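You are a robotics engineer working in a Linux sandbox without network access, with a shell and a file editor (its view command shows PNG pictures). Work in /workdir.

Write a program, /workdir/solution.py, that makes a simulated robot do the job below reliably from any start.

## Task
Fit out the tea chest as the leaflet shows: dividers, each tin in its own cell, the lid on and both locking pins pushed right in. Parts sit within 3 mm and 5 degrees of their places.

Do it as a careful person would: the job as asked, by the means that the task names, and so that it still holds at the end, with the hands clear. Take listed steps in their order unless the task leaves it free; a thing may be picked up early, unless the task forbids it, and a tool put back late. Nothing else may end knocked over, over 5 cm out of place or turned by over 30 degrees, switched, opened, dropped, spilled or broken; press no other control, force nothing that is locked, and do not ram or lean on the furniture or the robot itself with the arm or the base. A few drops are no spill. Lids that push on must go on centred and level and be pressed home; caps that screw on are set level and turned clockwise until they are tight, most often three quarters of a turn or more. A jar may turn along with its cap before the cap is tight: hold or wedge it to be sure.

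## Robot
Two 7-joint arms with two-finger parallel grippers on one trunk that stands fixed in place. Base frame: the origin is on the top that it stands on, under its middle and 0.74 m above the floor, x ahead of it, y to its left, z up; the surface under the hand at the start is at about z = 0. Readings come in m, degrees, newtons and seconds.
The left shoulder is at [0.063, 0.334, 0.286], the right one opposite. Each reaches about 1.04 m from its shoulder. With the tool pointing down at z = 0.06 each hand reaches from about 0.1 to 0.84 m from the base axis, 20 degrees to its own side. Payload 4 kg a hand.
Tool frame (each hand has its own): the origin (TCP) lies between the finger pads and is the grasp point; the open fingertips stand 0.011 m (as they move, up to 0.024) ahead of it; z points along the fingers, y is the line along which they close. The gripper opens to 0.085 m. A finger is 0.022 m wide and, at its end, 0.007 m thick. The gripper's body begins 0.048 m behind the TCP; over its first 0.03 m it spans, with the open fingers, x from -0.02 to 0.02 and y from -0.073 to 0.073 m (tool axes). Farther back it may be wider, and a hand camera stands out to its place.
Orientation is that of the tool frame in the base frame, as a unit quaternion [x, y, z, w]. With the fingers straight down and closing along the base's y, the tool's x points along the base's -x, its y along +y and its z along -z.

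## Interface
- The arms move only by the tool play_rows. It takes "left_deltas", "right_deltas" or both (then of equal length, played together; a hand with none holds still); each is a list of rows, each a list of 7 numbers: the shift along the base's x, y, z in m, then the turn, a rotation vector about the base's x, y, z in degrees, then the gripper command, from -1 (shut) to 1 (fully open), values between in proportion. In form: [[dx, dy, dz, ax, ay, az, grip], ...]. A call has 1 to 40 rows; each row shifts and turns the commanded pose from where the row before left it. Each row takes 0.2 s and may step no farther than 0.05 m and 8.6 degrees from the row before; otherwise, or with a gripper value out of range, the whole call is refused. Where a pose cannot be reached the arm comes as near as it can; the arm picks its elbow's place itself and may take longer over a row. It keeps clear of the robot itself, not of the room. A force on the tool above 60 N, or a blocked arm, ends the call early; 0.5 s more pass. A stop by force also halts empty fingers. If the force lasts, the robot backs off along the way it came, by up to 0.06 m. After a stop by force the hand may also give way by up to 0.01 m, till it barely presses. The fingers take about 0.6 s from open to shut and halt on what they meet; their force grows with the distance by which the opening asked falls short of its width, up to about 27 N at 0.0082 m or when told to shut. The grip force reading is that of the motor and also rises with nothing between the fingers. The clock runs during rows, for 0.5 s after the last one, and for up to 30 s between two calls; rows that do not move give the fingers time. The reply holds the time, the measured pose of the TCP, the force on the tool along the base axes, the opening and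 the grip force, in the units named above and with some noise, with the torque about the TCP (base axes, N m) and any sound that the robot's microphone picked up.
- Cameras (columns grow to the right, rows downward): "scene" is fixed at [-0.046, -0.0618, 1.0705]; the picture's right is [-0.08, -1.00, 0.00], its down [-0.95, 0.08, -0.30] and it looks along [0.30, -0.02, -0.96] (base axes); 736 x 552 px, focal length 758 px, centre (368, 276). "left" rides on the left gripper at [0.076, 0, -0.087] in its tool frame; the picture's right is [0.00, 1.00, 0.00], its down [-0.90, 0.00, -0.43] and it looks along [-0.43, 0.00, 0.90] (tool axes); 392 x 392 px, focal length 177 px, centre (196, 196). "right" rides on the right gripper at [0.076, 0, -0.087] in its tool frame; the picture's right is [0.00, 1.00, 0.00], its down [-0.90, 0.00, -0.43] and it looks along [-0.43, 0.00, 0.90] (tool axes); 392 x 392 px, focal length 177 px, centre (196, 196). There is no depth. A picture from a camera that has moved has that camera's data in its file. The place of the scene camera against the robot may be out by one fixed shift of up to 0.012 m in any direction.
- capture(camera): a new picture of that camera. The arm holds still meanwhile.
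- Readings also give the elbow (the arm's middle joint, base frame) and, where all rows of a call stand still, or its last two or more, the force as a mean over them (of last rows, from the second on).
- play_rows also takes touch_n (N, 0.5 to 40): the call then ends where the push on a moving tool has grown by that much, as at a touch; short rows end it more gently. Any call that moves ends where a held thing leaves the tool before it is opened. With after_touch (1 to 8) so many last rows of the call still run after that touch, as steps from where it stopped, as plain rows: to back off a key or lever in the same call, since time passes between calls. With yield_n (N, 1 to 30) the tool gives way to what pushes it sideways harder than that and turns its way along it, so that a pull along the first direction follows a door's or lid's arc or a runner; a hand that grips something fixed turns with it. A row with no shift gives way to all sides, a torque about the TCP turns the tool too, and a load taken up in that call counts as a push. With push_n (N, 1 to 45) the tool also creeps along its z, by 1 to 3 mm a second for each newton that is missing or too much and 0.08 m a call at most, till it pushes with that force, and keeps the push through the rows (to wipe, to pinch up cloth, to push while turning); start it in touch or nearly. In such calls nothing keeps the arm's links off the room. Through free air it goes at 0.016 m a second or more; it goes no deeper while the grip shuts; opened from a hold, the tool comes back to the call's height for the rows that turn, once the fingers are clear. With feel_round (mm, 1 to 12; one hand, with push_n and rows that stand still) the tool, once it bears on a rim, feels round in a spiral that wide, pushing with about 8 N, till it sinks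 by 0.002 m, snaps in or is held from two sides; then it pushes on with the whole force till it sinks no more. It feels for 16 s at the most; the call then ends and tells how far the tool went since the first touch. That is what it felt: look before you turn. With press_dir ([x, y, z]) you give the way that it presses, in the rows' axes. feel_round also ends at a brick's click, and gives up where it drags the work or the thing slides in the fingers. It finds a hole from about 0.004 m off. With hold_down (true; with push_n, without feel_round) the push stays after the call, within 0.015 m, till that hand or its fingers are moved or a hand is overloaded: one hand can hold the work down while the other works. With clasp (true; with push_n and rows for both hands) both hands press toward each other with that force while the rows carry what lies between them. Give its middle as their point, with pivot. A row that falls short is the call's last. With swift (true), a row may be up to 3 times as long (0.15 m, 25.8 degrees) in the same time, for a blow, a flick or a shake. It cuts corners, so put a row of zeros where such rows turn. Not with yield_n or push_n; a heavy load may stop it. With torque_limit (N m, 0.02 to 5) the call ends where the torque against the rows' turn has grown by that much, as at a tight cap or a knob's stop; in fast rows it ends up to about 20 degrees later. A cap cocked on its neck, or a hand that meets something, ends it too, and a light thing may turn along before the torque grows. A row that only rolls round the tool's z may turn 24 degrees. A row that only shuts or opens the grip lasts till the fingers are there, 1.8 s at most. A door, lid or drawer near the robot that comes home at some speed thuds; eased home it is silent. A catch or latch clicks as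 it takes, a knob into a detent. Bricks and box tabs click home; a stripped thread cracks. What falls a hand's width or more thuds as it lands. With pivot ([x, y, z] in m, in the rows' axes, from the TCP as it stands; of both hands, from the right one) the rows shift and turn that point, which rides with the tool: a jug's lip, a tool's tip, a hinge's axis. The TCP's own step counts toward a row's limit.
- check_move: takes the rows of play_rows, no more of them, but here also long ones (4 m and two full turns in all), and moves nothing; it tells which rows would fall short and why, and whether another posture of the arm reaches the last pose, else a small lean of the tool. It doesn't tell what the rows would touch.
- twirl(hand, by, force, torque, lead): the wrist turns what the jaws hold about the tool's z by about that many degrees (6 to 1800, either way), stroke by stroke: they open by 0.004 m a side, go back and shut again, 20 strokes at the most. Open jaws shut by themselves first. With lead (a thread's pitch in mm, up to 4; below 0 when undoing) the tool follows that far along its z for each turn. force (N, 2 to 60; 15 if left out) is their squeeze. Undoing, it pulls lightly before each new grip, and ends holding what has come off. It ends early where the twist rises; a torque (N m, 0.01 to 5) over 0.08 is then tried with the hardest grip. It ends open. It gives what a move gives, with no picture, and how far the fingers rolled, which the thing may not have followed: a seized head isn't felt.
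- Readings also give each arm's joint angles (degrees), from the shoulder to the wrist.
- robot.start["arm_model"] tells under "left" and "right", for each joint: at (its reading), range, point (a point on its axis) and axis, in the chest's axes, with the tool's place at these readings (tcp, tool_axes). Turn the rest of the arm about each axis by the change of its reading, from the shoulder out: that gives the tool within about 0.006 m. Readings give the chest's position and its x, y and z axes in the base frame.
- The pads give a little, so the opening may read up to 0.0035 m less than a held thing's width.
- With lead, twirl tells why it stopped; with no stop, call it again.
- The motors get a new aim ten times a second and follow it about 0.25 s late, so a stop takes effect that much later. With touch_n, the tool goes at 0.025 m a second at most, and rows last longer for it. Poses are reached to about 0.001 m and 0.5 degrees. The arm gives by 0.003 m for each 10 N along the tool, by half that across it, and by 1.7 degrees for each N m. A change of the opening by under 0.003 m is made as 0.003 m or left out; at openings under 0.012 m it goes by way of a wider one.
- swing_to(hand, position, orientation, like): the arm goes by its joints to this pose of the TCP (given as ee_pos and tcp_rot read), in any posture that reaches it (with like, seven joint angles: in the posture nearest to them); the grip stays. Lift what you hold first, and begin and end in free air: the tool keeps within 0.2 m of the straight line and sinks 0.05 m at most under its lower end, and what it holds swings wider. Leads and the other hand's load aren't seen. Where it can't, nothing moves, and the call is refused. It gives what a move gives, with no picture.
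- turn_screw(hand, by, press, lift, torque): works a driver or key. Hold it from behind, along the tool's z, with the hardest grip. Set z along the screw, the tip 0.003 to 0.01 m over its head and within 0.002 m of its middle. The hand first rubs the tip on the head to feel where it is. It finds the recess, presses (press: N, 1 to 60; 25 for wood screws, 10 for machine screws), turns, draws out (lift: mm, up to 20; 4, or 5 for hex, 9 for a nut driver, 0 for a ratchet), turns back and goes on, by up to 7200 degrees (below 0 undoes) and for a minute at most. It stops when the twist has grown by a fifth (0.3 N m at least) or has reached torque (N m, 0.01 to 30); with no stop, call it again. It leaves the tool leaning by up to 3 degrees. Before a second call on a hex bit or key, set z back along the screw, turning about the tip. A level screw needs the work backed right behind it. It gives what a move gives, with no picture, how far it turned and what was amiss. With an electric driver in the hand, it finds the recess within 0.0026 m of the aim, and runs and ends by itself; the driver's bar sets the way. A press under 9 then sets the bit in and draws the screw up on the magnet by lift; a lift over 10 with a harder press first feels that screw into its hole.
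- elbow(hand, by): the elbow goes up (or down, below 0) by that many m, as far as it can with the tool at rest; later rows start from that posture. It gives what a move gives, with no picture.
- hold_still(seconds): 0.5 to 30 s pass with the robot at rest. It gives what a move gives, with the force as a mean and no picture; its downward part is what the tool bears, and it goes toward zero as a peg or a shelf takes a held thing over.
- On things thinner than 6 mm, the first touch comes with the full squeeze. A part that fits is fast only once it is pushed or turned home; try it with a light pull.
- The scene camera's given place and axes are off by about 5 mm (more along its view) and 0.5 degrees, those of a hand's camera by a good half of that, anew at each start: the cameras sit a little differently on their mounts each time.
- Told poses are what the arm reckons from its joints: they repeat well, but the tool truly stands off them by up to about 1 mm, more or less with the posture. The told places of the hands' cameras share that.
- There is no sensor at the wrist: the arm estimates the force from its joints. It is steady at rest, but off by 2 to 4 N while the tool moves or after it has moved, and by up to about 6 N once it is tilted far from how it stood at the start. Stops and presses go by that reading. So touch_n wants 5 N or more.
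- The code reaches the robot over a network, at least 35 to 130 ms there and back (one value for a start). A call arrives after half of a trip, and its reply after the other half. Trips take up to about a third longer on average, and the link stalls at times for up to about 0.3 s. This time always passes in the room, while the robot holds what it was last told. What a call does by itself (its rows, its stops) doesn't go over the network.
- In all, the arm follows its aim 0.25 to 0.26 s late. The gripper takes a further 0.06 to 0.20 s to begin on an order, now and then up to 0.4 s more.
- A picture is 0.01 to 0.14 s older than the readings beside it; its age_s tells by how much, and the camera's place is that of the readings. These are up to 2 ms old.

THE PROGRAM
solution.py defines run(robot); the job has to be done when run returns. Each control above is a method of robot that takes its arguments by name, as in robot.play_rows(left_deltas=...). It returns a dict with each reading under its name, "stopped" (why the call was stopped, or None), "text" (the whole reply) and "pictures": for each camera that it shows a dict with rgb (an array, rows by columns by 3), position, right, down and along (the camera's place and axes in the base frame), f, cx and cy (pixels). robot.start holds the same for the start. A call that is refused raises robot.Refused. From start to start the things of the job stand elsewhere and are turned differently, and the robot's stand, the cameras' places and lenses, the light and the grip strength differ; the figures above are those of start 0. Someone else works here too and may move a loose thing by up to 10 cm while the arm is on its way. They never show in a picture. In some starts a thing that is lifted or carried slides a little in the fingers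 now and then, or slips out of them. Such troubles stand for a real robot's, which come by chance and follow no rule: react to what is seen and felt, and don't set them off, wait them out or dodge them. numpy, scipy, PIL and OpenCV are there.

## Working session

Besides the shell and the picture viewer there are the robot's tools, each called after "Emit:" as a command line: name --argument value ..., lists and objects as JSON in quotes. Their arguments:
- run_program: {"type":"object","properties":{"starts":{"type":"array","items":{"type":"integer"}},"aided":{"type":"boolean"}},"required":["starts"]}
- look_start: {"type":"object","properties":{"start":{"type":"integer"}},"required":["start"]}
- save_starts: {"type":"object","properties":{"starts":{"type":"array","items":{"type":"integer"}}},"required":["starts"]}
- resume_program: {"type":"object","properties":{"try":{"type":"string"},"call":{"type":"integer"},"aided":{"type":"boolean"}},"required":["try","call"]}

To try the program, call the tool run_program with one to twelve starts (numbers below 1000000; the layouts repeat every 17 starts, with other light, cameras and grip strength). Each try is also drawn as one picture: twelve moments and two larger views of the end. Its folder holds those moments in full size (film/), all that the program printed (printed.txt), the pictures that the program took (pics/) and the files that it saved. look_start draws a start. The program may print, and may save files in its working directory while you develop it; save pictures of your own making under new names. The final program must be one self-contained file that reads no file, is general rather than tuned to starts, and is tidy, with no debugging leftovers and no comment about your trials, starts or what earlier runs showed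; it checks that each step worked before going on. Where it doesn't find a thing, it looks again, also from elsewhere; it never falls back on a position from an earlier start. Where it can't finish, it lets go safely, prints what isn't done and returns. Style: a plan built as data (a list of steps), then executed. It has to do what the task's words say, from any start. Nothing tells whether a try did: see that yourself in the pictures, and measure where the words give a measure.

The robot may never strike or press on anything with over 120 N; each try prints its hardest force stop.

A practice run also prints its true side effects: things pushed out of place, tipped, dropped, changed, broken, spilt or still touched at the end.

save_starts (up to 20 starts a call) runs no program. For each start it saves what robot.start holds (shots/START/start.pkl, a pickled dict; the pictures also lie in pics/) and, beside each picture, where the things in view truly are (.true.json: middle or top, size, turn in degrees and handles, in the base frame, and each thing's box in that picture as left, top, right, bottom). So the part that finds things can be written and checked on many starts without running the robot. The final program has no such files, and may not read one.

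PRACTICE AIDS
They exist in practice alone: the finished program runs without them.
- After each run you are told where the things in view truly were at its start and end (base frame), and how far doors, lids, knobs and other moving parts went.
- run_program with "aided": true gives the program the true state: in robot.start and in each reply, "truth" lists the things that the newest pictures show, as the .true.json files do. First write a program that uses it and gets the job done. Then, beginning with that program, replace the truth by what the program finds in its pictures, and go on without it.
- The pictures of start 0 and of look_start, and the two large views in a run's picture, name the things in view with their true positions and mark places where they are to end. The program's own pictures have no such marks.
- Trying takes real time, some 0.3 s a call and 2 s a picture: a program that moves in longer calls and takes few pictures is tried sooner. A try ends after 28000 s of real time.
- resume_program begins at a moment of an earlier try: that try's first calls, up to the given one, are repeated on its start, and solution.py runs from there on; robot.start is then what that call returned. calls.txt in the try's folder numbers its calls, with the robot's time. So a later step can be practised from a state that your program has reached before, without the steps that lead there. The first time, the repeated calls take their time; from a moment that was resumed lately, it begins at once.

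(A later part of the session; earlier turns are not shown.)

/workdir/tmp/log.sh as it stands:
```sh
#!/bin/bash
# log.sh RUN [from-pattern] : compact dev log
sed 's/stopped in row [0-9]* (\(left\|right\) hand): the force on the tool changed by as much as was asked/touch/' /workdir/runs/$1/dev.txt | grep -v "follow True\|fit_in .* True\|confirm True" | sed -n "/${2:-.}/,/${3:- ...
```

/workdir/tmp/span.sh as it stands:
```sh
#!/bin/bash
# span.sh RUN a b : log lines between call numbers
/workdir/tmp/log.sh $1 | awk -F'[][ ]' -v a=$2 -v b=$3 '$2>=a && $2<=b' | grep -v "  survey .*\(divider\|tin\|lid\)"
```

View /workdir/tmp/a.png

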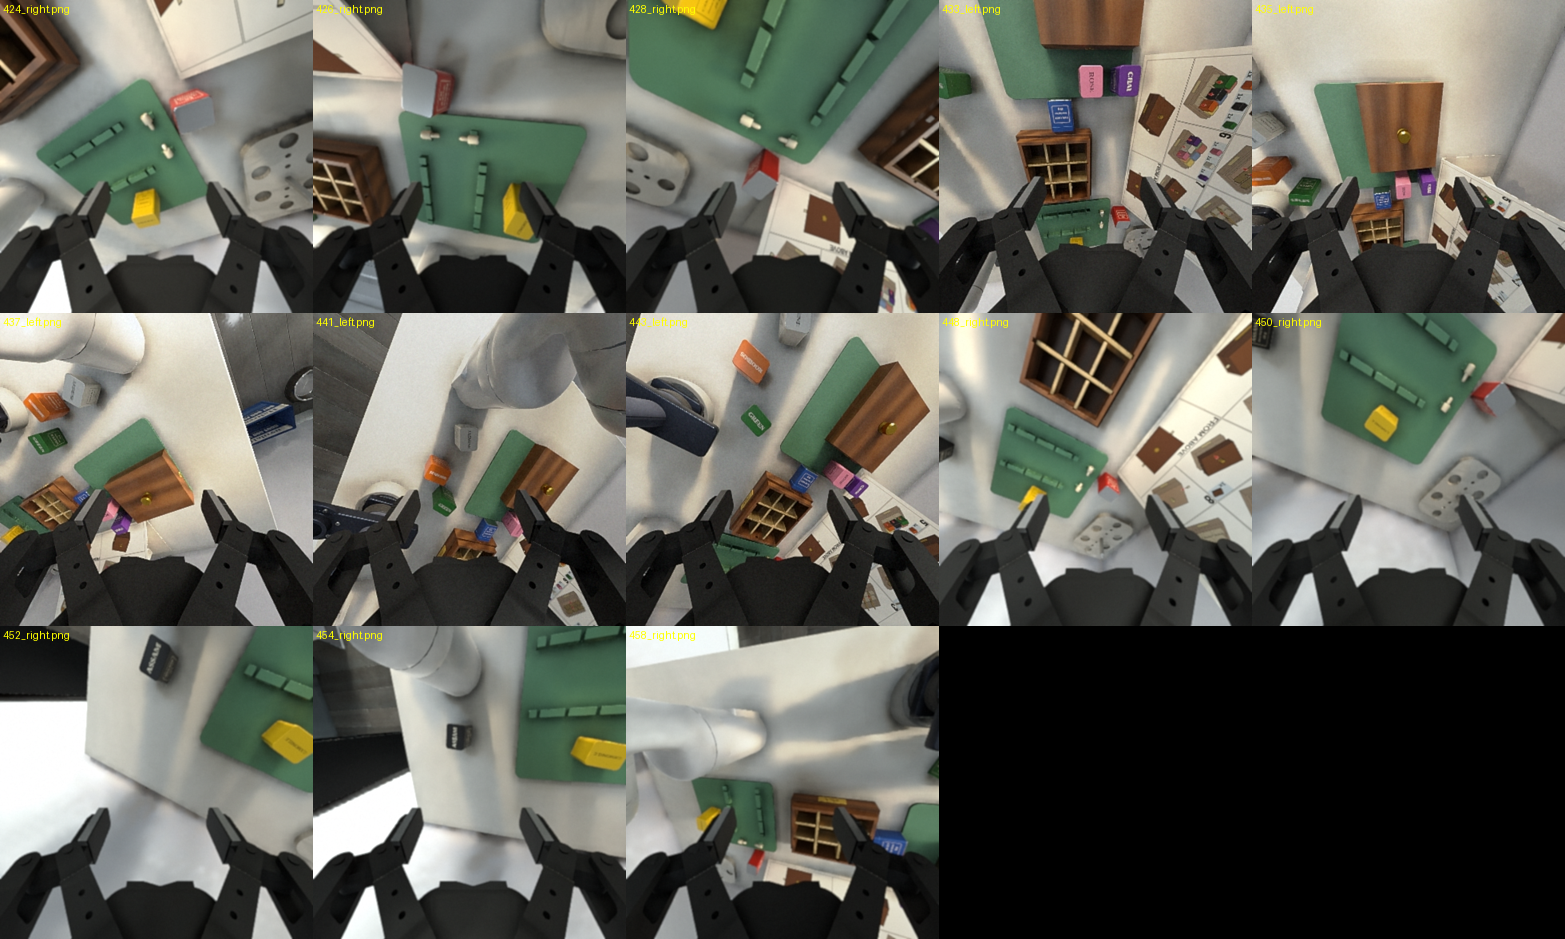

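```bash
cd /workdir; echo == 71; grep -n "60 N\|above\|force on the tool" runs/021_start71/dev.txt | grep -v "as was asked" | cut -c1-220; W=170 tmp/span.sh 021_start71 1013 1066 | grep -v "chest moved"; echo == 47;  W=170 tmp/span.sh 021_start47 521 580 | grep -v "chest moved"; echo == 71b;  W=170 tmp/span.sh 021_start71 559 620 | grep -v "chest moved"
```

```text
== 71
171:[634 1395s c132]    stop: stopped in row 4 (left hand): the force on the tool passed its limit at 68 N (the readings are from after the  [548.6  90.3  85. ] F [-1.2, -0.6, 0.6] touch 18
[1013 2155s c193]   shortfall 2.1 [-0.7 -0.4  0. ] [ 0.   0.  -0.3] | truth d=[ 0.  -1.9  0.6] y90.0 t7
[1013 2155s c193] ===== right pin
[1019 2168s c194] locate [ 386.4 -330.8    5.8] y9.2 t0.0 2 views merit 0.45 | truth d=[ 0.4  0.3 -0.2] y10.0 t52
[1019 2168s c203] choose NONE
[1019 2168s c209] choose right cost 4.7 tilts 0/0 w27 open34 drop0 home=False [174.4 -14.    4.5] y144.2 t0.0 
[1026 2198s c209]    stop: touch [ 386.6 -322.4   32.3] F [-0.7, -0.4, 1.7] touch 7
[1026 2198s c209] RECOVER Setback('the right hand met something')
[1029 2202s c209] PRINT right pin: the right hand met something
[1035 2212s c210] locate [ 386.1 -330.9    5.8] y9.3 t0.0 2 views merit 0.44 | truth d=[ 0.1  0.3 -0.2] y10.0 t52
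[1035 2212s c219] choose NONE
[1035 2212s c228] choose right cost 6.3 tilts 0/0 w27 open34 drop0 home=False [ 474.4 -164.     4.5] y54.3 t0.0 
[1043 2247s c228]    stop: touch [ 386.2 -322.1   32.2] F [-1.1, -0.1, 2.0] touch 7
[1043 2247s c228] RECOVER Setback('the right hand met something')
[1046 2251s c228] PRINT right pin: the right hand met something
[1051 2260s c229] locate [ 386.2 -330.5    5.9] y9.4 t0.0 2 views merit 0.40 | truth d=[ 0.1  0.7 -0.1] y10.0 t52
[1051 2260s c240] choose NONE
[1051 2260s c251] choose right cost 6.9 tilts 25/25 w27 open34 drop0 home=False [ 474.4 -164.     4.5] y9.4 t0.0 
[1059 2296s c252]    stop: touch [ 387.8 -329.6   27.3] F [-0.2, 2.6, 1.3] touch 6
[1060 2297s c252]   felt: tips 2.1 nominal 1.0
[1062 2299s c252] grasped gap 27.2 held-nominal [ 0.   0.1 -2.3] | truth d=[-0.6  0.9 -0.1] y10.0 t53
[1066 2308s c252] INJECTED DROP [ 474.5 -163.2   22.9] y9.3 t0.3
== 47
[521 1106s c128] INJECTED DROP [239.5 118.8 143.7] y42.4 t97.9
[523 1109s c128] RECOVER Slipped('it slipped out of the fingers')
[525 1112s c128] PRINT green tin: it slipped out of the fingers
[534 1134s c130] locate [171.2 165.1  18.5] y40.0 t90.0 3 views merit 0.39 | truth d=[ 1.2 -1.9 -0.5] y-139.0 t90
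[534 1134s c132] choose left cost 5.1 tilts 45/45 w47 open65 drop0 home=False [177.8 101.3  31.5] y-45.0 t0.0 
[543 1155s c133]    stop: touch [193.  140.   35.1] F [-0.9, -0.8, 1.4] touch 9
[543 1155s c133] RECOVER Setback('the left hand met something')
[546 1160s c133] PRINT green tin: the left hand met something
[553 1173s c134] locate [171.5 166.7  18.5] y41.4 t90.0 2 views merit 0.41 | truth d=[ 1.5 -0.3 -0.5] y-139.0 t90
[553 1173s c136] choose right cost 4.4 tilts 45/45 w47 open65 drop0 home=False [477.8 -18.7  31.5] y180.0 t0.0 
[564 1198s c137] grasped gap 46.9 held-nominal [0.  0.  0.2] | truth d=[ 0.1 -0.2 -0.5] y-139.0 t90
[571 1220s c137]    stop: touch [478.  -33.1  53.9] F [-2.0, -1.8, 0.2] touch 8
[574 1224s c137] put_down [477.9 -18.1  33.2] y-179.9 t0.1 | truth d=[0.9 0.9 1.2] y0.0 t0
[580 1237s c138] locate [477.7 -18.8  31.5] y-0.4 t0.0 2 views merit 0.37 | truth d=[ 0.7  0.2 -0.5] y0.0 t0
[580 1237s c139] choose left cost 0.8 tilts 0/0 w47 open65 drop0 home=True [332.7  72.5  41.5] y-90.9 t0.0 
== 71b
[559 1238s c112] INJECTED DROP [ 377.7 -150.7  137.5] y90.2 t0.1
[561 1241s c112] RECOVER Slipped('it slipped out of the fingers')
[563 1244s c112] PRINT blue tin: it slipped out of the fingers
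[571 1257s c115] locate [ 299.1 -195.7   68.5] y169.8 t90.0 3 views merit 0.27 | truth d=[ 0.1  0.3 -0.5] y-10.0 t90
[571 1257s c117] choose left cost 5.3 tilts 15/75 w47 open65 drop0 home=False [ 174.4 -134.    31.5] y-90.0 t0.0 
[581 1279s c118] grasped gap 46.7 held-nominal [ 0.   0.3 -0. ] | truth d=[-0.1  0.5 -0.6] y-11.0 t90
[583 1282s c125]   route left None
[583 1282s c125] RECOVER Setback('the left arm finds no way there')
[586 1299s c126]    stop: touch [173.9 -67.4  39.1] F [-1.4, 1.0, 3.0] touch 8
[589 1303s c126] put_down [173.9 -44.5  18.3] y-179.9 t89.8 | truth d=[-0.1  0.5 -0.7] y0.0 t90
[589 1303s c126] PRINT blue tin: the left arm finds no way there
[597 1321s c127] locate [174.2 -45.9  18.5] y180.0 t90.0 2 views merit 0.41 | truth d=[ 0.2 -0.9 -0.5] y0.0 t90
[597 1321s c129] choose left cost 4.8 tilts 30/60 w47 open65 drop0 home=False [549.4  91.   31.5] y180.0 t0.0 
[607 1344s c130] grasped gap 46.7 held-nominal [ 0.  -0.  -0.5] | truth d=[ 0.1  0.3 -0.5] y0.0 t90
[614 1363s c130]    stop: touch [549.4 109.   36. ] F [-0.8, -0.3, 0.6] touch 8
[617 1367s c130] put_down [549.4  90.7  31. ] y180.0 t0.1 | truth d=[ 0.4  0.7 -1. ] y0.0 t0
```

```bash
cd /workdir && echo == 67; W=190 tmp/span.sh 021_start67 747 1900 | grep -v "chest moved\|flat" | cut -c1-190 | awk 'NR<=16 || /stop|PRINT|locate|choose/' | head -70; echo == 57; W=170 tmp/span.sh 021_start57 761 830 | grep -v "chest moved\|flat"
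```

```text
== 67
[747 1519s c162]   shortfall 0.9 [-1.6 -0.7  0. ] [0.  0.  0.1] | truth d=[-0.9 -0.9  0.6] y90.0 t7
[747 1519s c162] ===== right pin
[752 1527s c163] locate [ 426.7 -377.3   18.8] y91.2 t0.0 2 views merit 0.52 | truth d=[-0.4 -0.3 -0.2] y91.0 t0
[752 1527s c163] choose right cost 1.5 tilts 0/0 w12 open19 drop0 home=True [ 333.2 -269.9   48.6] y-90.3 t0.0 
[759 1545s c163]    stop: touch [ 426.4 -364.    39.9] F [3.4, 2.8, 0.1] touch 6
[760 1546s c163]   felt: tips 16.9 nominal 16.4
[761 1547s c163] grasped gap 11.5 held-nominal [ 0.3  0.  -0.6] | truth d=[-0.1 -0.2 -0. ] y91.0 t0
[763 1550s c164] INJECTED DROP [ 426.3 -376.8  110.7] y91.0 t0.1
[764 1552s c164]    SOUND ['heard: thud']
[765 1553s c164] RECOVER Slipped('it slipped out of the fingers')
[767 1556s c164] PRINT right pin: it slipped out of the fingers
[799 1612s c178]   survey right pin [ 543.3 -675.8   19. ] y-91.6 t0.0
[832 1680s c192]   survey right pin [ 417.5 -110.2    5.9] y100.6 t0.0
[868 1769s c206]   survey right pin [ 525.5 -586.8   19. ] y92.0 t0.0
[871 1782s c207] PRINT right pin: no two views of it agree
[900 1837s c220]   survey right pin [ 422.4 -150.5   19. ] y-88.0 t0.0
[972 2017s c252] PRINT right pin: no two views of it agree
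[1072 2227s c293] PRINT right pin: no two views of it agree
[1175 2459s c338] PRINT right pin: no two views of it agree
[1253 2646s c371] PRINT right pin: no two views of it agree
[1356 2879s c412] PRINT right pin: no two views of it agree
[1458 3105s c453] PRINT right pin: no two views of it agree
[1527 3259s c482] PRINT right pin: it is nowhere to be seen
[1655 3572s c548] PRINT right pin: no two views of it agree
[1736 3768s c587] PRINT right pin: no two views of it agree
[1802 3907s c614]    stop: stopped (left hand): the force on the tool passed its limit at 80 N (the readings are from after the stop) [633.4 126.1 189.6] F [-4.6, 2.1, 9.4] touch None
[1802 3907s c614] PRINT right pin: the left arm was stopped on its way
[1803 3908s c614]    stop: stopped (left hand): the force on the tool passed its limit at 76 N (the readings are from after the stop) [637.5 122.  191.3] F [-5.5, 1.0, 7.3] touch None
[1803 3908s c614] PRINT right pin: the left arm was stopped on its way
[1804 3910s c615]    stop: stopped (left hand): the force on the tool passed its limit at 65 N (the readings are from after the stop) [639.6 118.1 190.7] F [-3.8, 1.3, 6.9] touch None
[1804 3910s c615] PRINT right pin: the left arm was stopped on its way
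[1805 3911s c615]    stop: stopped (left hand): the force on the tool passed its limit at 60 N (the readings are from after the stop) [640.1 115.3 191.2] F [-3.7, 0.5, 2.6] touch None
[1805 3911s c615] PRINT right pin: the left arm was stopped on its way
[1806 3913s c615]    stop: stopped (left hand): the force on the tool passed its limit at 66 N (the readings are from after the stop) [641.2 113.4 188.3] F [-7.1, 1.6, 7.4] touch None
[1806 3913s c615] PRINT right pin: the left arm was stopped on its way
[1807 3914s c616]    stop: stopped (left hand): the force on the tool passed its limit at 60 N (the readings are from after the stop) [640.8 111.9 186.5] F [-5.5, 2.1, 8.7] touch None
[1807 3914s c616] PRINT right pin: the left arm was stopped on its way
[1889 4104s c650] PRINT right pin: no two views of it agree
[1890 4108s c650] PRINT Not done: right pin, left pin
== 57
[761 1651s c229]   shortfall 0.5 [0. 0. 0.] [0. 0. 0.] | truth d=[ 1.1 -0.3  0. ] y90.0 t0
[761 1651s c229] ===== left pin
[776 1689s c234] locate [423.1 -82.8  18.9] y93.6 t0.0 3 views merit 0.35 | truth d=[ 0.1 -0.8 -0.1] y94.0 t0
[776 1689s c234] choose right cost 0.9 tilts 0/0 w12 open19 drop0 home=True [336.1 218.2  48.6] y90.0 t0.0 
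[785 1705s c234]    stop: touch [421.9 -69.2  39.7] F [0.4, 2.0, 0.4] touch 6
[786 1706s c234]   felt: tips 16.7 nominal 16.4
[787 1708s c234] grasped gap 11.6 held-nominal [-0.4  0.  -0.5] | truth d=[-1.  -0.9 -0.2] y93.0 t0
[792 1717s c235] INJECTED DROP [334.2 233.4  47.7] y89.7 t0.1
[794 1720s c235] RECOVER Slipped('it slipped out of the fingers')
[797 1724s c235] PRINT left pin: it slipped out of the fingers
[805 1740s c236] locate [336.5 226.8  12. ] y125.9 t90.0 2 views merit 0.43 | truth d=[ 0.5  0.8 -1. ] y133.0 t90
[805 1740s c239] choose NONE
[805 1740s c242] choose NONE
[805 1740s c242] MAKE ROOM
[828 1786s c251]   survey left pin [336.5 226.8  12. ] y125.9 t90.0
[828 1786s c251]   survey right pin [ 427.2 -136.8   14.8] y-88.2 t0.0
[828 1786s c254] choose NONE
[828 1786s c254] PRINT left pin: no grip reaches it
```

```bash
cd /workdir && ls && cat tmp/mk.sh && wc -l src/*.py
```

```text
bak
pics
runs
shots
solution.py
src
start0
tmp
#!/bin/bash
# mk.sh final | mk.sh dev [snapshot count]
cd /workdir
if [ "$1" = final ]; then cat src/*.py > solution.py
else cat src/*.py tmp/dev.py > solution.py; if [ -n "$2" ]; then echo "RESUME='/workdir/$2'; COUNT=${3:-99}" >> solution.py; else echo "RESUME=None" >> solution.py; fi; fi
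python3 -c "exec(compile(open('solution.py').read(),'solution.py','exec'))" && wc -l solution.py
    27 src/a_head.py
   149 src/b_geom.py
    57 src/c_hand.py
   159 src/d1_shapes.py
   389 src/d2_vision.py
    83 src/e_kin.py
   224 src/f_arm.py
   149 src/g_parts.py
   462 src/h_bench.py
   349 src/i_choose.py
   388 src/j_fit.py
  2436 total
```

```bash
cd /workdir && cat src/a_head.py src/b_geom.py src/c_hand.py src/d1_shapes.py
```

```text
"""Fits out the tea chest: four dividers, nine tins, the lid and two locking pins.

All places come from the hand cameras. One arm works while the other is parked overhead.
Lengths are in metres and angles in degrees unless a name or comment says otherwise.
"""
from collections import namedtuple
from contextlib import suppress
from copy import copy
from functools import lru_cache
from itertools import islice, product
from typing import Callable, NamedTuple

import cv2
import numpy as np
from scipy.linalg import block_diag
from scipy.sparse import csr_matrix
from scipy.sparse.csgraph import dijkstra
from scipy.spatial.transform import Rotation

MM = 0.001
EX, EY, EZ = np.eye(3)
CORNERS = np.array(list(product((-1, 1), repeat=3)))
HANDS = ("left", "right")


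class Setback(Exception):
    """An attempt went wrong in a way that a fresh look and another attempt may mend."""


# ---------------------------------------------------------------- geometry

def unit(v):
    v = np.asarray(v, float)
    return v / (np.linalg.norm(v, axis=-1, keepdims=True) + 1e-12)


def turn(axis, degrees):
    return Rotation.from_rotvec(unit(axis) * np.radians(degrees)).as_matrix()


def aimed(z):
    """A rotation that turns the z axis into this direction."""
    return Rotation.align_vectors([unit(z)], [EZ])[0].as_matrix()


def pose(p=(0, 0, 0), R=np.eye(3)):
    p, R = np.asarray(p, float), np.asarray(R, float)
    T = np.zeros(np.broadcast_shapes(p.shape[:-1], R.shape[:-2]) + (4, 4))
    T[..., :3, :3], T[..., :3, 3], T[..., 3, 3] = R, p, 1
    return T


def inv(T):
    Rt = np.swapaxes(T[..., :3, :3], -1, -2)
    return pose(-(Rt @ T[..., :3, 3:])[..., 0], Rt)


def apply(T, points):
    """Points moved by one pose, or by each pose of a stack."""
    shift = T[..., None, :3, 3] if np.ndim(points) > 1 else T[..., :3, 3]
    return np.asarray(points, float) @ np.swapaxes(T[..., :3, :3], -1, -2) + shift


def twist(x):
    """The pose made of a shift x[:3] and a rotation vector x[3:] in radians."""
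    x = np.array(x, float)
    return pose(x[..., :3], Rotation.from_rotvec(x[..., 3:]).as_matrix())


def untwist(T):
    return np.concatenate([T[..., :3, 3], Rotation.from_matrix(T[..., :3, :3]).as_rotvec()], -1)


def apart(A, B):
    """The distance and the angle between two poses."""
    x = untwist(inv(A) @ B)
    return np.linalg.norm(x[..., :3], axis=-1), np.degrees(np.linalg.norm(x[..., 3:], axis=-1))


def raised(T, height):
    return pose(np.multiply.outer(height, EZ)) @ T


def tilt(T):
    """How far the fingers at a tool pose point away from straight down."""
    return np.degrees(np.arccos(np.clip(-T[..., 2, 2], -1, 1)))


def nearest(poses, T):
    """Of some poses, the one that is turned most like T."""
    return poses[apart(T, poses)[1].argmin()]


def heading(T):
    return np.degrees(np.arctan2(T[1, 0], T[0, 0]))


def levelled(T, z):
    return pose([T[0, 3], T[1, 3], z], turn(EZ, heading(T)))


def downward(yaw):
    """The tool's rotation with the fingers straight down."""
    return turn(EZ, yaw) @ np.diag([-1.0, 1.0, -1.0])


Box = namedtuple("Box", "T half radius", defaults=(0.0,))


def block(lo, hi, scale=MM):
    lo, hi = np.multiply(lo, scale), np.multiply(hi, scale)
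    return Box(pose((lo + hi) / 2), np.abs(hi - lo) / 2)


def capsule(a, b, radius):
    axis = np.subtract(b, a)
    return Box(pose(np.add(a, b) / 2, aimed(axis)), EZ * np.linalg.norm(axis) / 2, radius)


def moved(T, boxes):
    return [Box(T @ box.T, box.half, box.radius) for box in boxes]


def distance(box, points):
    d = np.abs((points - box.T[:3, 3]) @ box.T[:3, :3]) - box.half
    outside = np.maximum(d, 0)
    return np.sqrt(np.einsum("...i,...i", outside, outside)) + np.minimum(d.max(-1), 0) - box.radius


def least_distance(boxes, points):
    least = np.full(len(points), np.inf)
    for box in boxes:
        np.minimum(least, distance(box, points), out=least)
    return least


def clearance(centres, radii, boxes, enough=0.04):
    """For each set of balls in centres[..., n, 3], the least room that the boxes leave it."""
    least = np.full(centres.shape[:-2], enough)
    flat = centres.reshape(-1, *centres.shape[-2:])
    lo, hi = flat.min(0), flat.max(0)
    reach = np.linalg.norm(hi - lo, axis=1) / 2 + radii + enough
    for box in boxes:
        near = distance(box, (lo + hi) / 2) < reach
        if near.any():
            least = np.minimum(least, (distance(box, centres[..., near, :]) - radii[near]).min(-1))
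    return least


def hidden(points, eye, boxes, shrink=0.2 * MM):
    """Which points have a box between them and the eye."""
    result = np.zeros(points.shape[:-1], bool)
    for box in boxes:
        start = (points - box.T[:3, 3]) @ box.T[:3, :3]
        ray = (eye - points) @ box.T[:3, :3] + 1e-12
        half = box.half + box.radius - shrink
        a, b = (-half - start) / ray, (half - start) / ray
        enter, leave = np.minimum(a, b).max(-1), np.maximum(a, b).min(-1)
        result |= (leave > np.maximum(enter, 0)) & (enter < 1)
    return result


def lowest(T, balls):
    """The height of the lowest point of a body made of balls, at one pose or at each of a stack."""
    return (T[..., 2, :3] @ balls[:, :3].T - balls[:, 3]).min(-1) + T[..., 2, 3]


def skin(boxes, step):
    """Balls of no radius over the surfaces of the boxes."""
    balls = [np.zeros((0, 4))]
    for box in boxes:
        half = box.half + box.radius
        grid = np.array(list(product(*[np.linspace(-h, h, 2 + int(2 * h / step)) for h in half])))
        grid = apply(box.T, grid[np.isclose(np.abs(grid), half).any(1)])
        balls.append(np.c_[grid, np.zeros(len(grid))])
    return np.vstack(balls)


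# ---------------------------------------------------------------- the robot's body

FULL_GAP = 85 * MM
PALM = [block((-20, -75, -105), (20, 75, -28)), block((40, -45, -175), (103, 45, -80)),
        capsule((0, 0, -0.12), (0, 0, -0.31), 0.046)]
MAST = [capsule((0, 0, 0), (0, 0, 0.06), 0.048), block((-110, -28, 75), (78, 28, 118)),
        capsule((0, 0, 0.1), (-0.15, -0.02, 0.71), 0.025), capsule((-0.12, -0.06, 0.82), (-0.12, 0.04, 0.82), 0.08)]


def fingertip(gap):
    """How far the fingertips stand ahead of the TCP at this opening."""
    link = 56.5 * MM
    return 11 * MM + 0.913 * (np.sqrt(link ** 2 - (gap / 2 - 5 * MM) ** 2) - np.sqrt(link ** 2 - (37.5 * MM) ** 2))


def finger_boxes(gap):
    """Pads and finger backs in the tool frame."""
    y, z = gap / 2 / MM, fingertip(gap) / MM
    return [box for s in (1, -1) for box in (block((-11, s * y, z - 37.5), (11, s * (y + 7), z)),
                                             block((-7.5, s * (y + 7), z - 40), (7.5, s * (y + 14), z - 6)))]


@lru_cache(maxsize=None)
def linkage_balls(gap_mm):
    """Balls (x, y, z, radius) that fill the hand behind its fingers, in the tool frame."""
    y, z, shut = gap_mm / 2, fingertip(gap_mm * MM) / MM, 1 - gap_mm / 85
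    knuckle, joint = np.array([y + 7.5, z - 44]), np.array([y + 26, z - 50])
    crank = np.array([62 + 12 * shut - 17 * shut ** 2, -92 + 24 * shut])
    links = [(knuckle, joint, 4, (-7, 7), 7.5), (joint, crank, 6, (-7, 7), 8),
             (knuckle, (12.7, -83), 7, (-13, 0, 13), 7), ((0, -68), (20, -70), 3, (-5, 5), 17),
             ((0, -95), (25, -95), 2, (-8, 8), 28), ((0, -158), (30, -158), 3, (40, 62), 19)]
    balls = [(x, s * p[0], p[1], r) for a, b, n, xs, r in links
             for p in np.linspace(a, b, n) for x in xs for s in (1, -1)]
    balls += [(0, 0, back, 43) for back in range(-125, -311, -23)]
    balls += [(79, 0, -102, 31), (50, 0, -118, 14)]
    return np.array(balls) * MM


@lru_cache(maxsize=None)
def _hand_balls(gap_mm):
    return np.vstack([skin(finger_boxes(gap_mm * MM), 5.6 * MM), linkage_balls(gap_mm)])


def hand_balls(gap):
    return _hand_balls(int(round(gap / MM)))


def room_for(poses, balls, boxes, enough=0.04):
    """The clearance of a body made of balls at each of the poses."""
    poses = np.asarray(poses)
    if poses.ndim == 2:
        return float(room_for(poses[None], balls, boxes, enough)[0])
    parts = [clearance(apply(poses[i:i + 64], balls[:, :3]), balls[:, 3], boxes, enough)
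             for i in range(0, len(poses), 64)]
    return np.concatenate(parts) if parts else np.zeros(0)


# ---------------------------------------------------------------- what the parts look like

Colour = namedtuple("Colour", "hue spread saturation value")
COLOURS = {
    "red": Colour(2, 12, (0.3, 2), (0.25, 9)), "orange": Colour(21, 8, (0.58, 2), (0.4, 9)),
    "yellow": Colour(48, 8, (0.58, 2), (0.3, 9)), "green": Colour(113, 19, (0.24, 2), (0.15, 9)),
    "blue": Colour(221, 16, (0.33, 2), (0.25, 9)), "purple": Colour(270, 22, (0.2, 2), (0.15, 9)),
    "pink": Colour(338, 14, (0.18, 0.52), (0.25, 9)), "black": Colour(0, 999, (-1, 0.4), (-1, 0.42)),
    "white": Colour(0, 999, (-1, 0.16), (0.42, 9)), "walnut": Colour(21, 12, (0.22, 2), (-1, 0.85)),
    "maple": Colour(39, 10, (0.17, 0.68), (0.3, 9)), "ivory": Colour(43, 18, (0.07, 0.34), (0.1, 9)),
    "brass": Colour(46, 9, (0.5, 2), (0.25, 9)), "mat": Colour(138, 26, (0.12, 2), (0.15, 9)),
}

Edges = namedtuple("Edges", "points tangents faces smooth lengths")
Shape = namedtuple("Shape", "edges solids hull core middle symmetries rests girth")
ALONG_X = pose(R=np.array([EY, EZ, EX]).T)
ALONG_Y = pose(R=np.array([EX, EZ, -EY]).T)


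def rectangle(x, y, rounding=0.0):
    angles = np.radians([0, 30, 60, 90] if rounding else [0])
    corner = np.c_[np.cos(angles), np.sin(angles)] * rounding + (x - rounding, y - rounding)
    return np.vstack([corner, corner[::-1] * (-1, 1), -corner, corner[::-1] * (1, -1)])


def circle(radius):
    angles = np.radians(np.arange(0, 360, 20))
    return radius * np.c_[np.cos(angles), np.sin(angles)]


def mirrored(half):
    return np.vstack([half, np.array(half[::-1]) * (-1, 1)])


def prism(outline, lo, hi, step, frame=np.eye(4), rims=(-1, 1), hollow=False):
    """Rows of samples along the edges of a prism, given in mm with an anticlockwise outline.

    A row holds the point, the tangent, the normals of the two faces that meet there, whether
    they meet smoothly (so that only a silhouette shows) and the length that the sample stands for.
    """
    corners = np.c_[outline, np.zeros(len(outline))]
    ends = np.roll(corners, -1, 0)
    sides = np.cross(unit(ends - corners), EZ) * (-1 if hollow else 1)
    lines = []
    for a, b, side, before in zip(corners, ends, sides, np.roll(sides, 1, 0)):
        lines.append((a + lo * EZ, a + hi * EZ, side, before, side @ before > 0.8))
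        for rim in rims:
            z = (hi if rim > 0 else lo) * EZ
            lines.append((a + z, b + z, side, EZ if hollow else rim * EZ, False))
    rows, R = [], frame[:3, :3]
    for a, b, one, other, smooth in lines:
        length = np.linalg.norm(b - a)
        count = max(1, round(length / step))
        for t in (np.arange(count) + 0.5) / count:
            rows.append([*apply(frame, (a + t * (b - a)) * MM), *R @ unit(b - a), *R @ one, *R @ other,
                         smooth, length / count * MM])
    return np.array(rows)


def make_shape(prisms, solids, symmetries, rests, girth, core=None):
    """Rests are the ways the shape may lie on the plane z = 0; girth is about half its width.

    The core is a region that nothing else can take up, even if the pose is a little off.
    """
    rows = np.vstack(prisms)
    rows = rows[np.random.default_rng(0).permutation(len(rows))]
    edges = Edges(rows[:, :3], rows[:, 3:6], rows[:, 6:12].reshape(-1, 2, 3), rows[:, 12] > 0, rows[:, 13])
    lying = [pose(-EZ * (edges.points @ R[2]).min(), R) for R in rests]
    core = skin([Box(solids[0].T, np.maximum(solids[0].half - 4.5 * MM, MM / 10))] if core is None else core, 3 * MM)
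    return Shape(edges, solids, skin(solids, 12 * MM), core[:, :3], edges.points.mean(0), pose(R=symmetries),
                 np.array(lying), girth * MM)


def patch(half_length, lines, normal):
    """Points with their normal, on lines along x that pass through the given (y, z)."""
    return np.array([[x * MM, y * MM, z * MM, *normal] for y, z in lines
                     for x in np.linspace(-half_length, half_length, 12)])


LEVEL, HALF_TURN = np.eye(3), turn(EZ, 180)
CHEST_RIM, CHEST_FLOOR, LID_SEAT, LID_HEIGHT, KNOB_TOP = 56.5, 10, 40, 41.5, 69
LID_HALF = np.array([78.5, 93.5])
HOLE_HEIGHT = 8.6
TIN_HALF = np.array([23.5, 18.5, 31.5])
PIN_HEAD, PIN_SHANK, PIN_RADIUS, PIN_OVER_CRADLE = 15, 12, 6, 2.9
MAT_HEIGHT = 9


def make_chest():
    quarter = np.array([(65, 24.5), (68, 24.5), (68, 30.5), (65, 30.5), (65, 80),
                        (25.5, 80), (25.5, 83), (19.5, 83), (19.5, 80)])
    half = mirrored(quarter)
    walls = [block((sx * x0, sy * y0, 0), (sx * x, sy * y, z))
             for x, y, z in ((72, 87, CHEST_RIM), (78.5, 93.5, 38))
             for sx, sy, x0, y0 in ((1, 1, 68, -y), (-1, 1, 68, -y), (1, 1, -x, 83), (1, -1, -x, 83))]
    prisms = [prism(rectangle(78.5, 93.5), 0, 38, 8), prism(rectangle(72, 87), 38, CHEST_RIM, 6, rims=[1]),
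              prism(np.vstack([half, -half]), CHEST_RIM - 6, CHEST_RIM, 7, rims=[1], hollow=True)]
    return make_shape(prisms, walls + [block((-72, -87, 0), (72, 87, CHEST_FLOOR))], [LEVEL, HALF_TURN], [LEVEL], 60)


def make_divider(half_length, slot, slots_up):
    foot = [(half_length - 1.5, -20), (half_length, -13), (half_length, 20)]
    if slots_up:
        half = foot + [(slot + 5.6, 20), (slot + 3, 15), (slot + 3, 0), (slot - 3, 0), (slot - 3, 20)]
    else:
        half = [(slot - 4.5, -20), (slot - 2.7, -15), (slot - 2.7, 0), (slot + 2.7, 0), (slot + 2.7, -15),
                (slot + 4.5, -20)] + foot
    return make_shape([prism(mirrored(half), -2.3, 2.3, 6, ALONG_Y)],
                      [block((-half_length, -2.3, -20), (half_length, 2.3, 20))], [LEVEL, HALF_TURN],
                      [LEVEL, turn(EX, 90), turn(EX, 45), turn(EX, -45), turn(EY, 20), turn(EY, -20)], 12,
                      [block((-12, -0.1, -15), (12, 0.1, 15))])


CHEST = make_chest()
LONG_DIVIDER = make_divider(82, 27.5, True)
SHORT_DIVIDER = make_divider(67, 22.5, False)
LONG_SLOTS, SHORT_SLOTS = (np.array([(x, 0, up * z) for x in (slot, -slot) for z in range(4, 17, 3)]) * MM
                           for slot, up in ((27.5, 1), (22.5, -1)))
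TIN = make_shape([prism(rectangle(23, 18.2, 5.3), -29.8, 31.2, 5)], [block(-TIN_HALF, TIN_HALF)],
                 [LEVEL, HALF_TURN], [LEVEL] + [turn(axis, a) for axis in (EX, EY) for a in (90, 22, -22, 48, -48)], 15)
TIN_PRINTED = np.vstack([patch(13, [(y, 31) for y in (-2, 0, 2)], EZ)]
                        + [patch(14, [(18.2 * s, z) for z in (-26, -24, -18, -16)], s * EY) for s in (1, -1)])
TIN_PLAIN = np.vstack([patch(13, [(y, -30) for y in (-2, 0, 2)], -EZ), patch(13, [(-11, 31), (11, 31)], EZ)]
                      + [patch(14, [(18.2 * s, z) for z in (26, 24, 18, 16)], s * EY) for s in (1, -1)])
LID = make_shape([prism(rectangle(*LID_HALF), 0, LID_HEIGHT, 7), prism(circle(13), 56, 65, 5, rims=[])],
                 [block((*-LID_HALF, 0), (*LID_HALF, LID_HEIGHT)), block((-12, -12, LID_HEIGHT), (12, 12, KNOB_TOP))],
                 [LEVEL, HALF_TURN], [LEVEL] + [turn(turn(EZ, way) @ EX, 22) for way in range(0, 360, 45)], 60,
                 [block((-72, -87, LID_HEIGHT - 3), (72, 87, LID_HEIGHT - 2))])
SHUT_CHEST = make_shape([prism(rectangle(*LID_HALF), 0, LID_SEAT + LID_HEIGHT, 7)],
                        [block((*-LID_HALF, 0), (*LID_HALF, LID_SEAT + LID_HEIGHT))], [LEVEL, HALF_TURN], [LEVEL], 60)
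PIN = make_shape([prism(circle(PIN_RADIUS), 0, PIN_HEAD, 2.5, ALONG_X),
                  prism(circle(3), 2.5 - PIN_SHANK, 0, 2.5, ALONG_X, rims=[]),
                  prism(circle(1), -PIN_SHANK, 0.5 - PIN_SHANK, 2.5, ALONG_X, rims=[-1])],
                 [block((0, -4.5, -4.5), (PIN_HEAD, 4.5, 4.5)), block((-PIN_SHANK, -0.5, -0.5), (0, 0.5, 0.5))],
                 [turn(EX, roll) for roll in range(-30, 31, 5)], [LEVEL, turn(EY, 90)], 5)


def make_board(half, rounding, height, holes=(), handle=()):
    """A board with round corners that lies on the table. A hole is (x, y, radius)."""
    prisms = [prism(rectangle(*half, rounding), 0, height, 8)]
    prisms += [prism(circle(radius) + (x, y), height - 2, height, 8, rims=[1], hollow=True) for x, y, radius in holes]
    cuts = rounding * np.array([(0, 0.55), (0.55, 0), (0.2, 0.2)])
    solids = [block((*(cut - half), -30), (*(half - cut), height)) for cut in cuts] + list(handle)
    return make_shape(prisms, solids, [LEVEL], [LEVEL], 100, [])


def make_leaflet():
    """A board that leans back over a thin foot. It is told by its brown picture of the chest from above."""
    face = pose(R=turn(EZ, -90) @ turn(EX, 60))
    solids = moved(face, [block((-210, 0, -4), (210, 304, 0))]) + [block((0, -210, -30), (193, 210, 3))]
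    return make_shape([prism(rectangle(40.5, 34.5) + (100.5, 50), 0, 0.1, 4, face)], solids, [LEVEL], [LEVEL], 100, [])


MAT = make_board((125, 135), 15, MAT_HEIGHT)
CRUET_STAND = make_board((75, 112), 35, 18, [*product((47, -47), (35.5, -35.5), [17]), (0, 89, 14.5), (0, -89, 14.5)],
                         [block((-7, -7, 0), (7, 7, 86))])
LEAFLET = make_leaflet()
```

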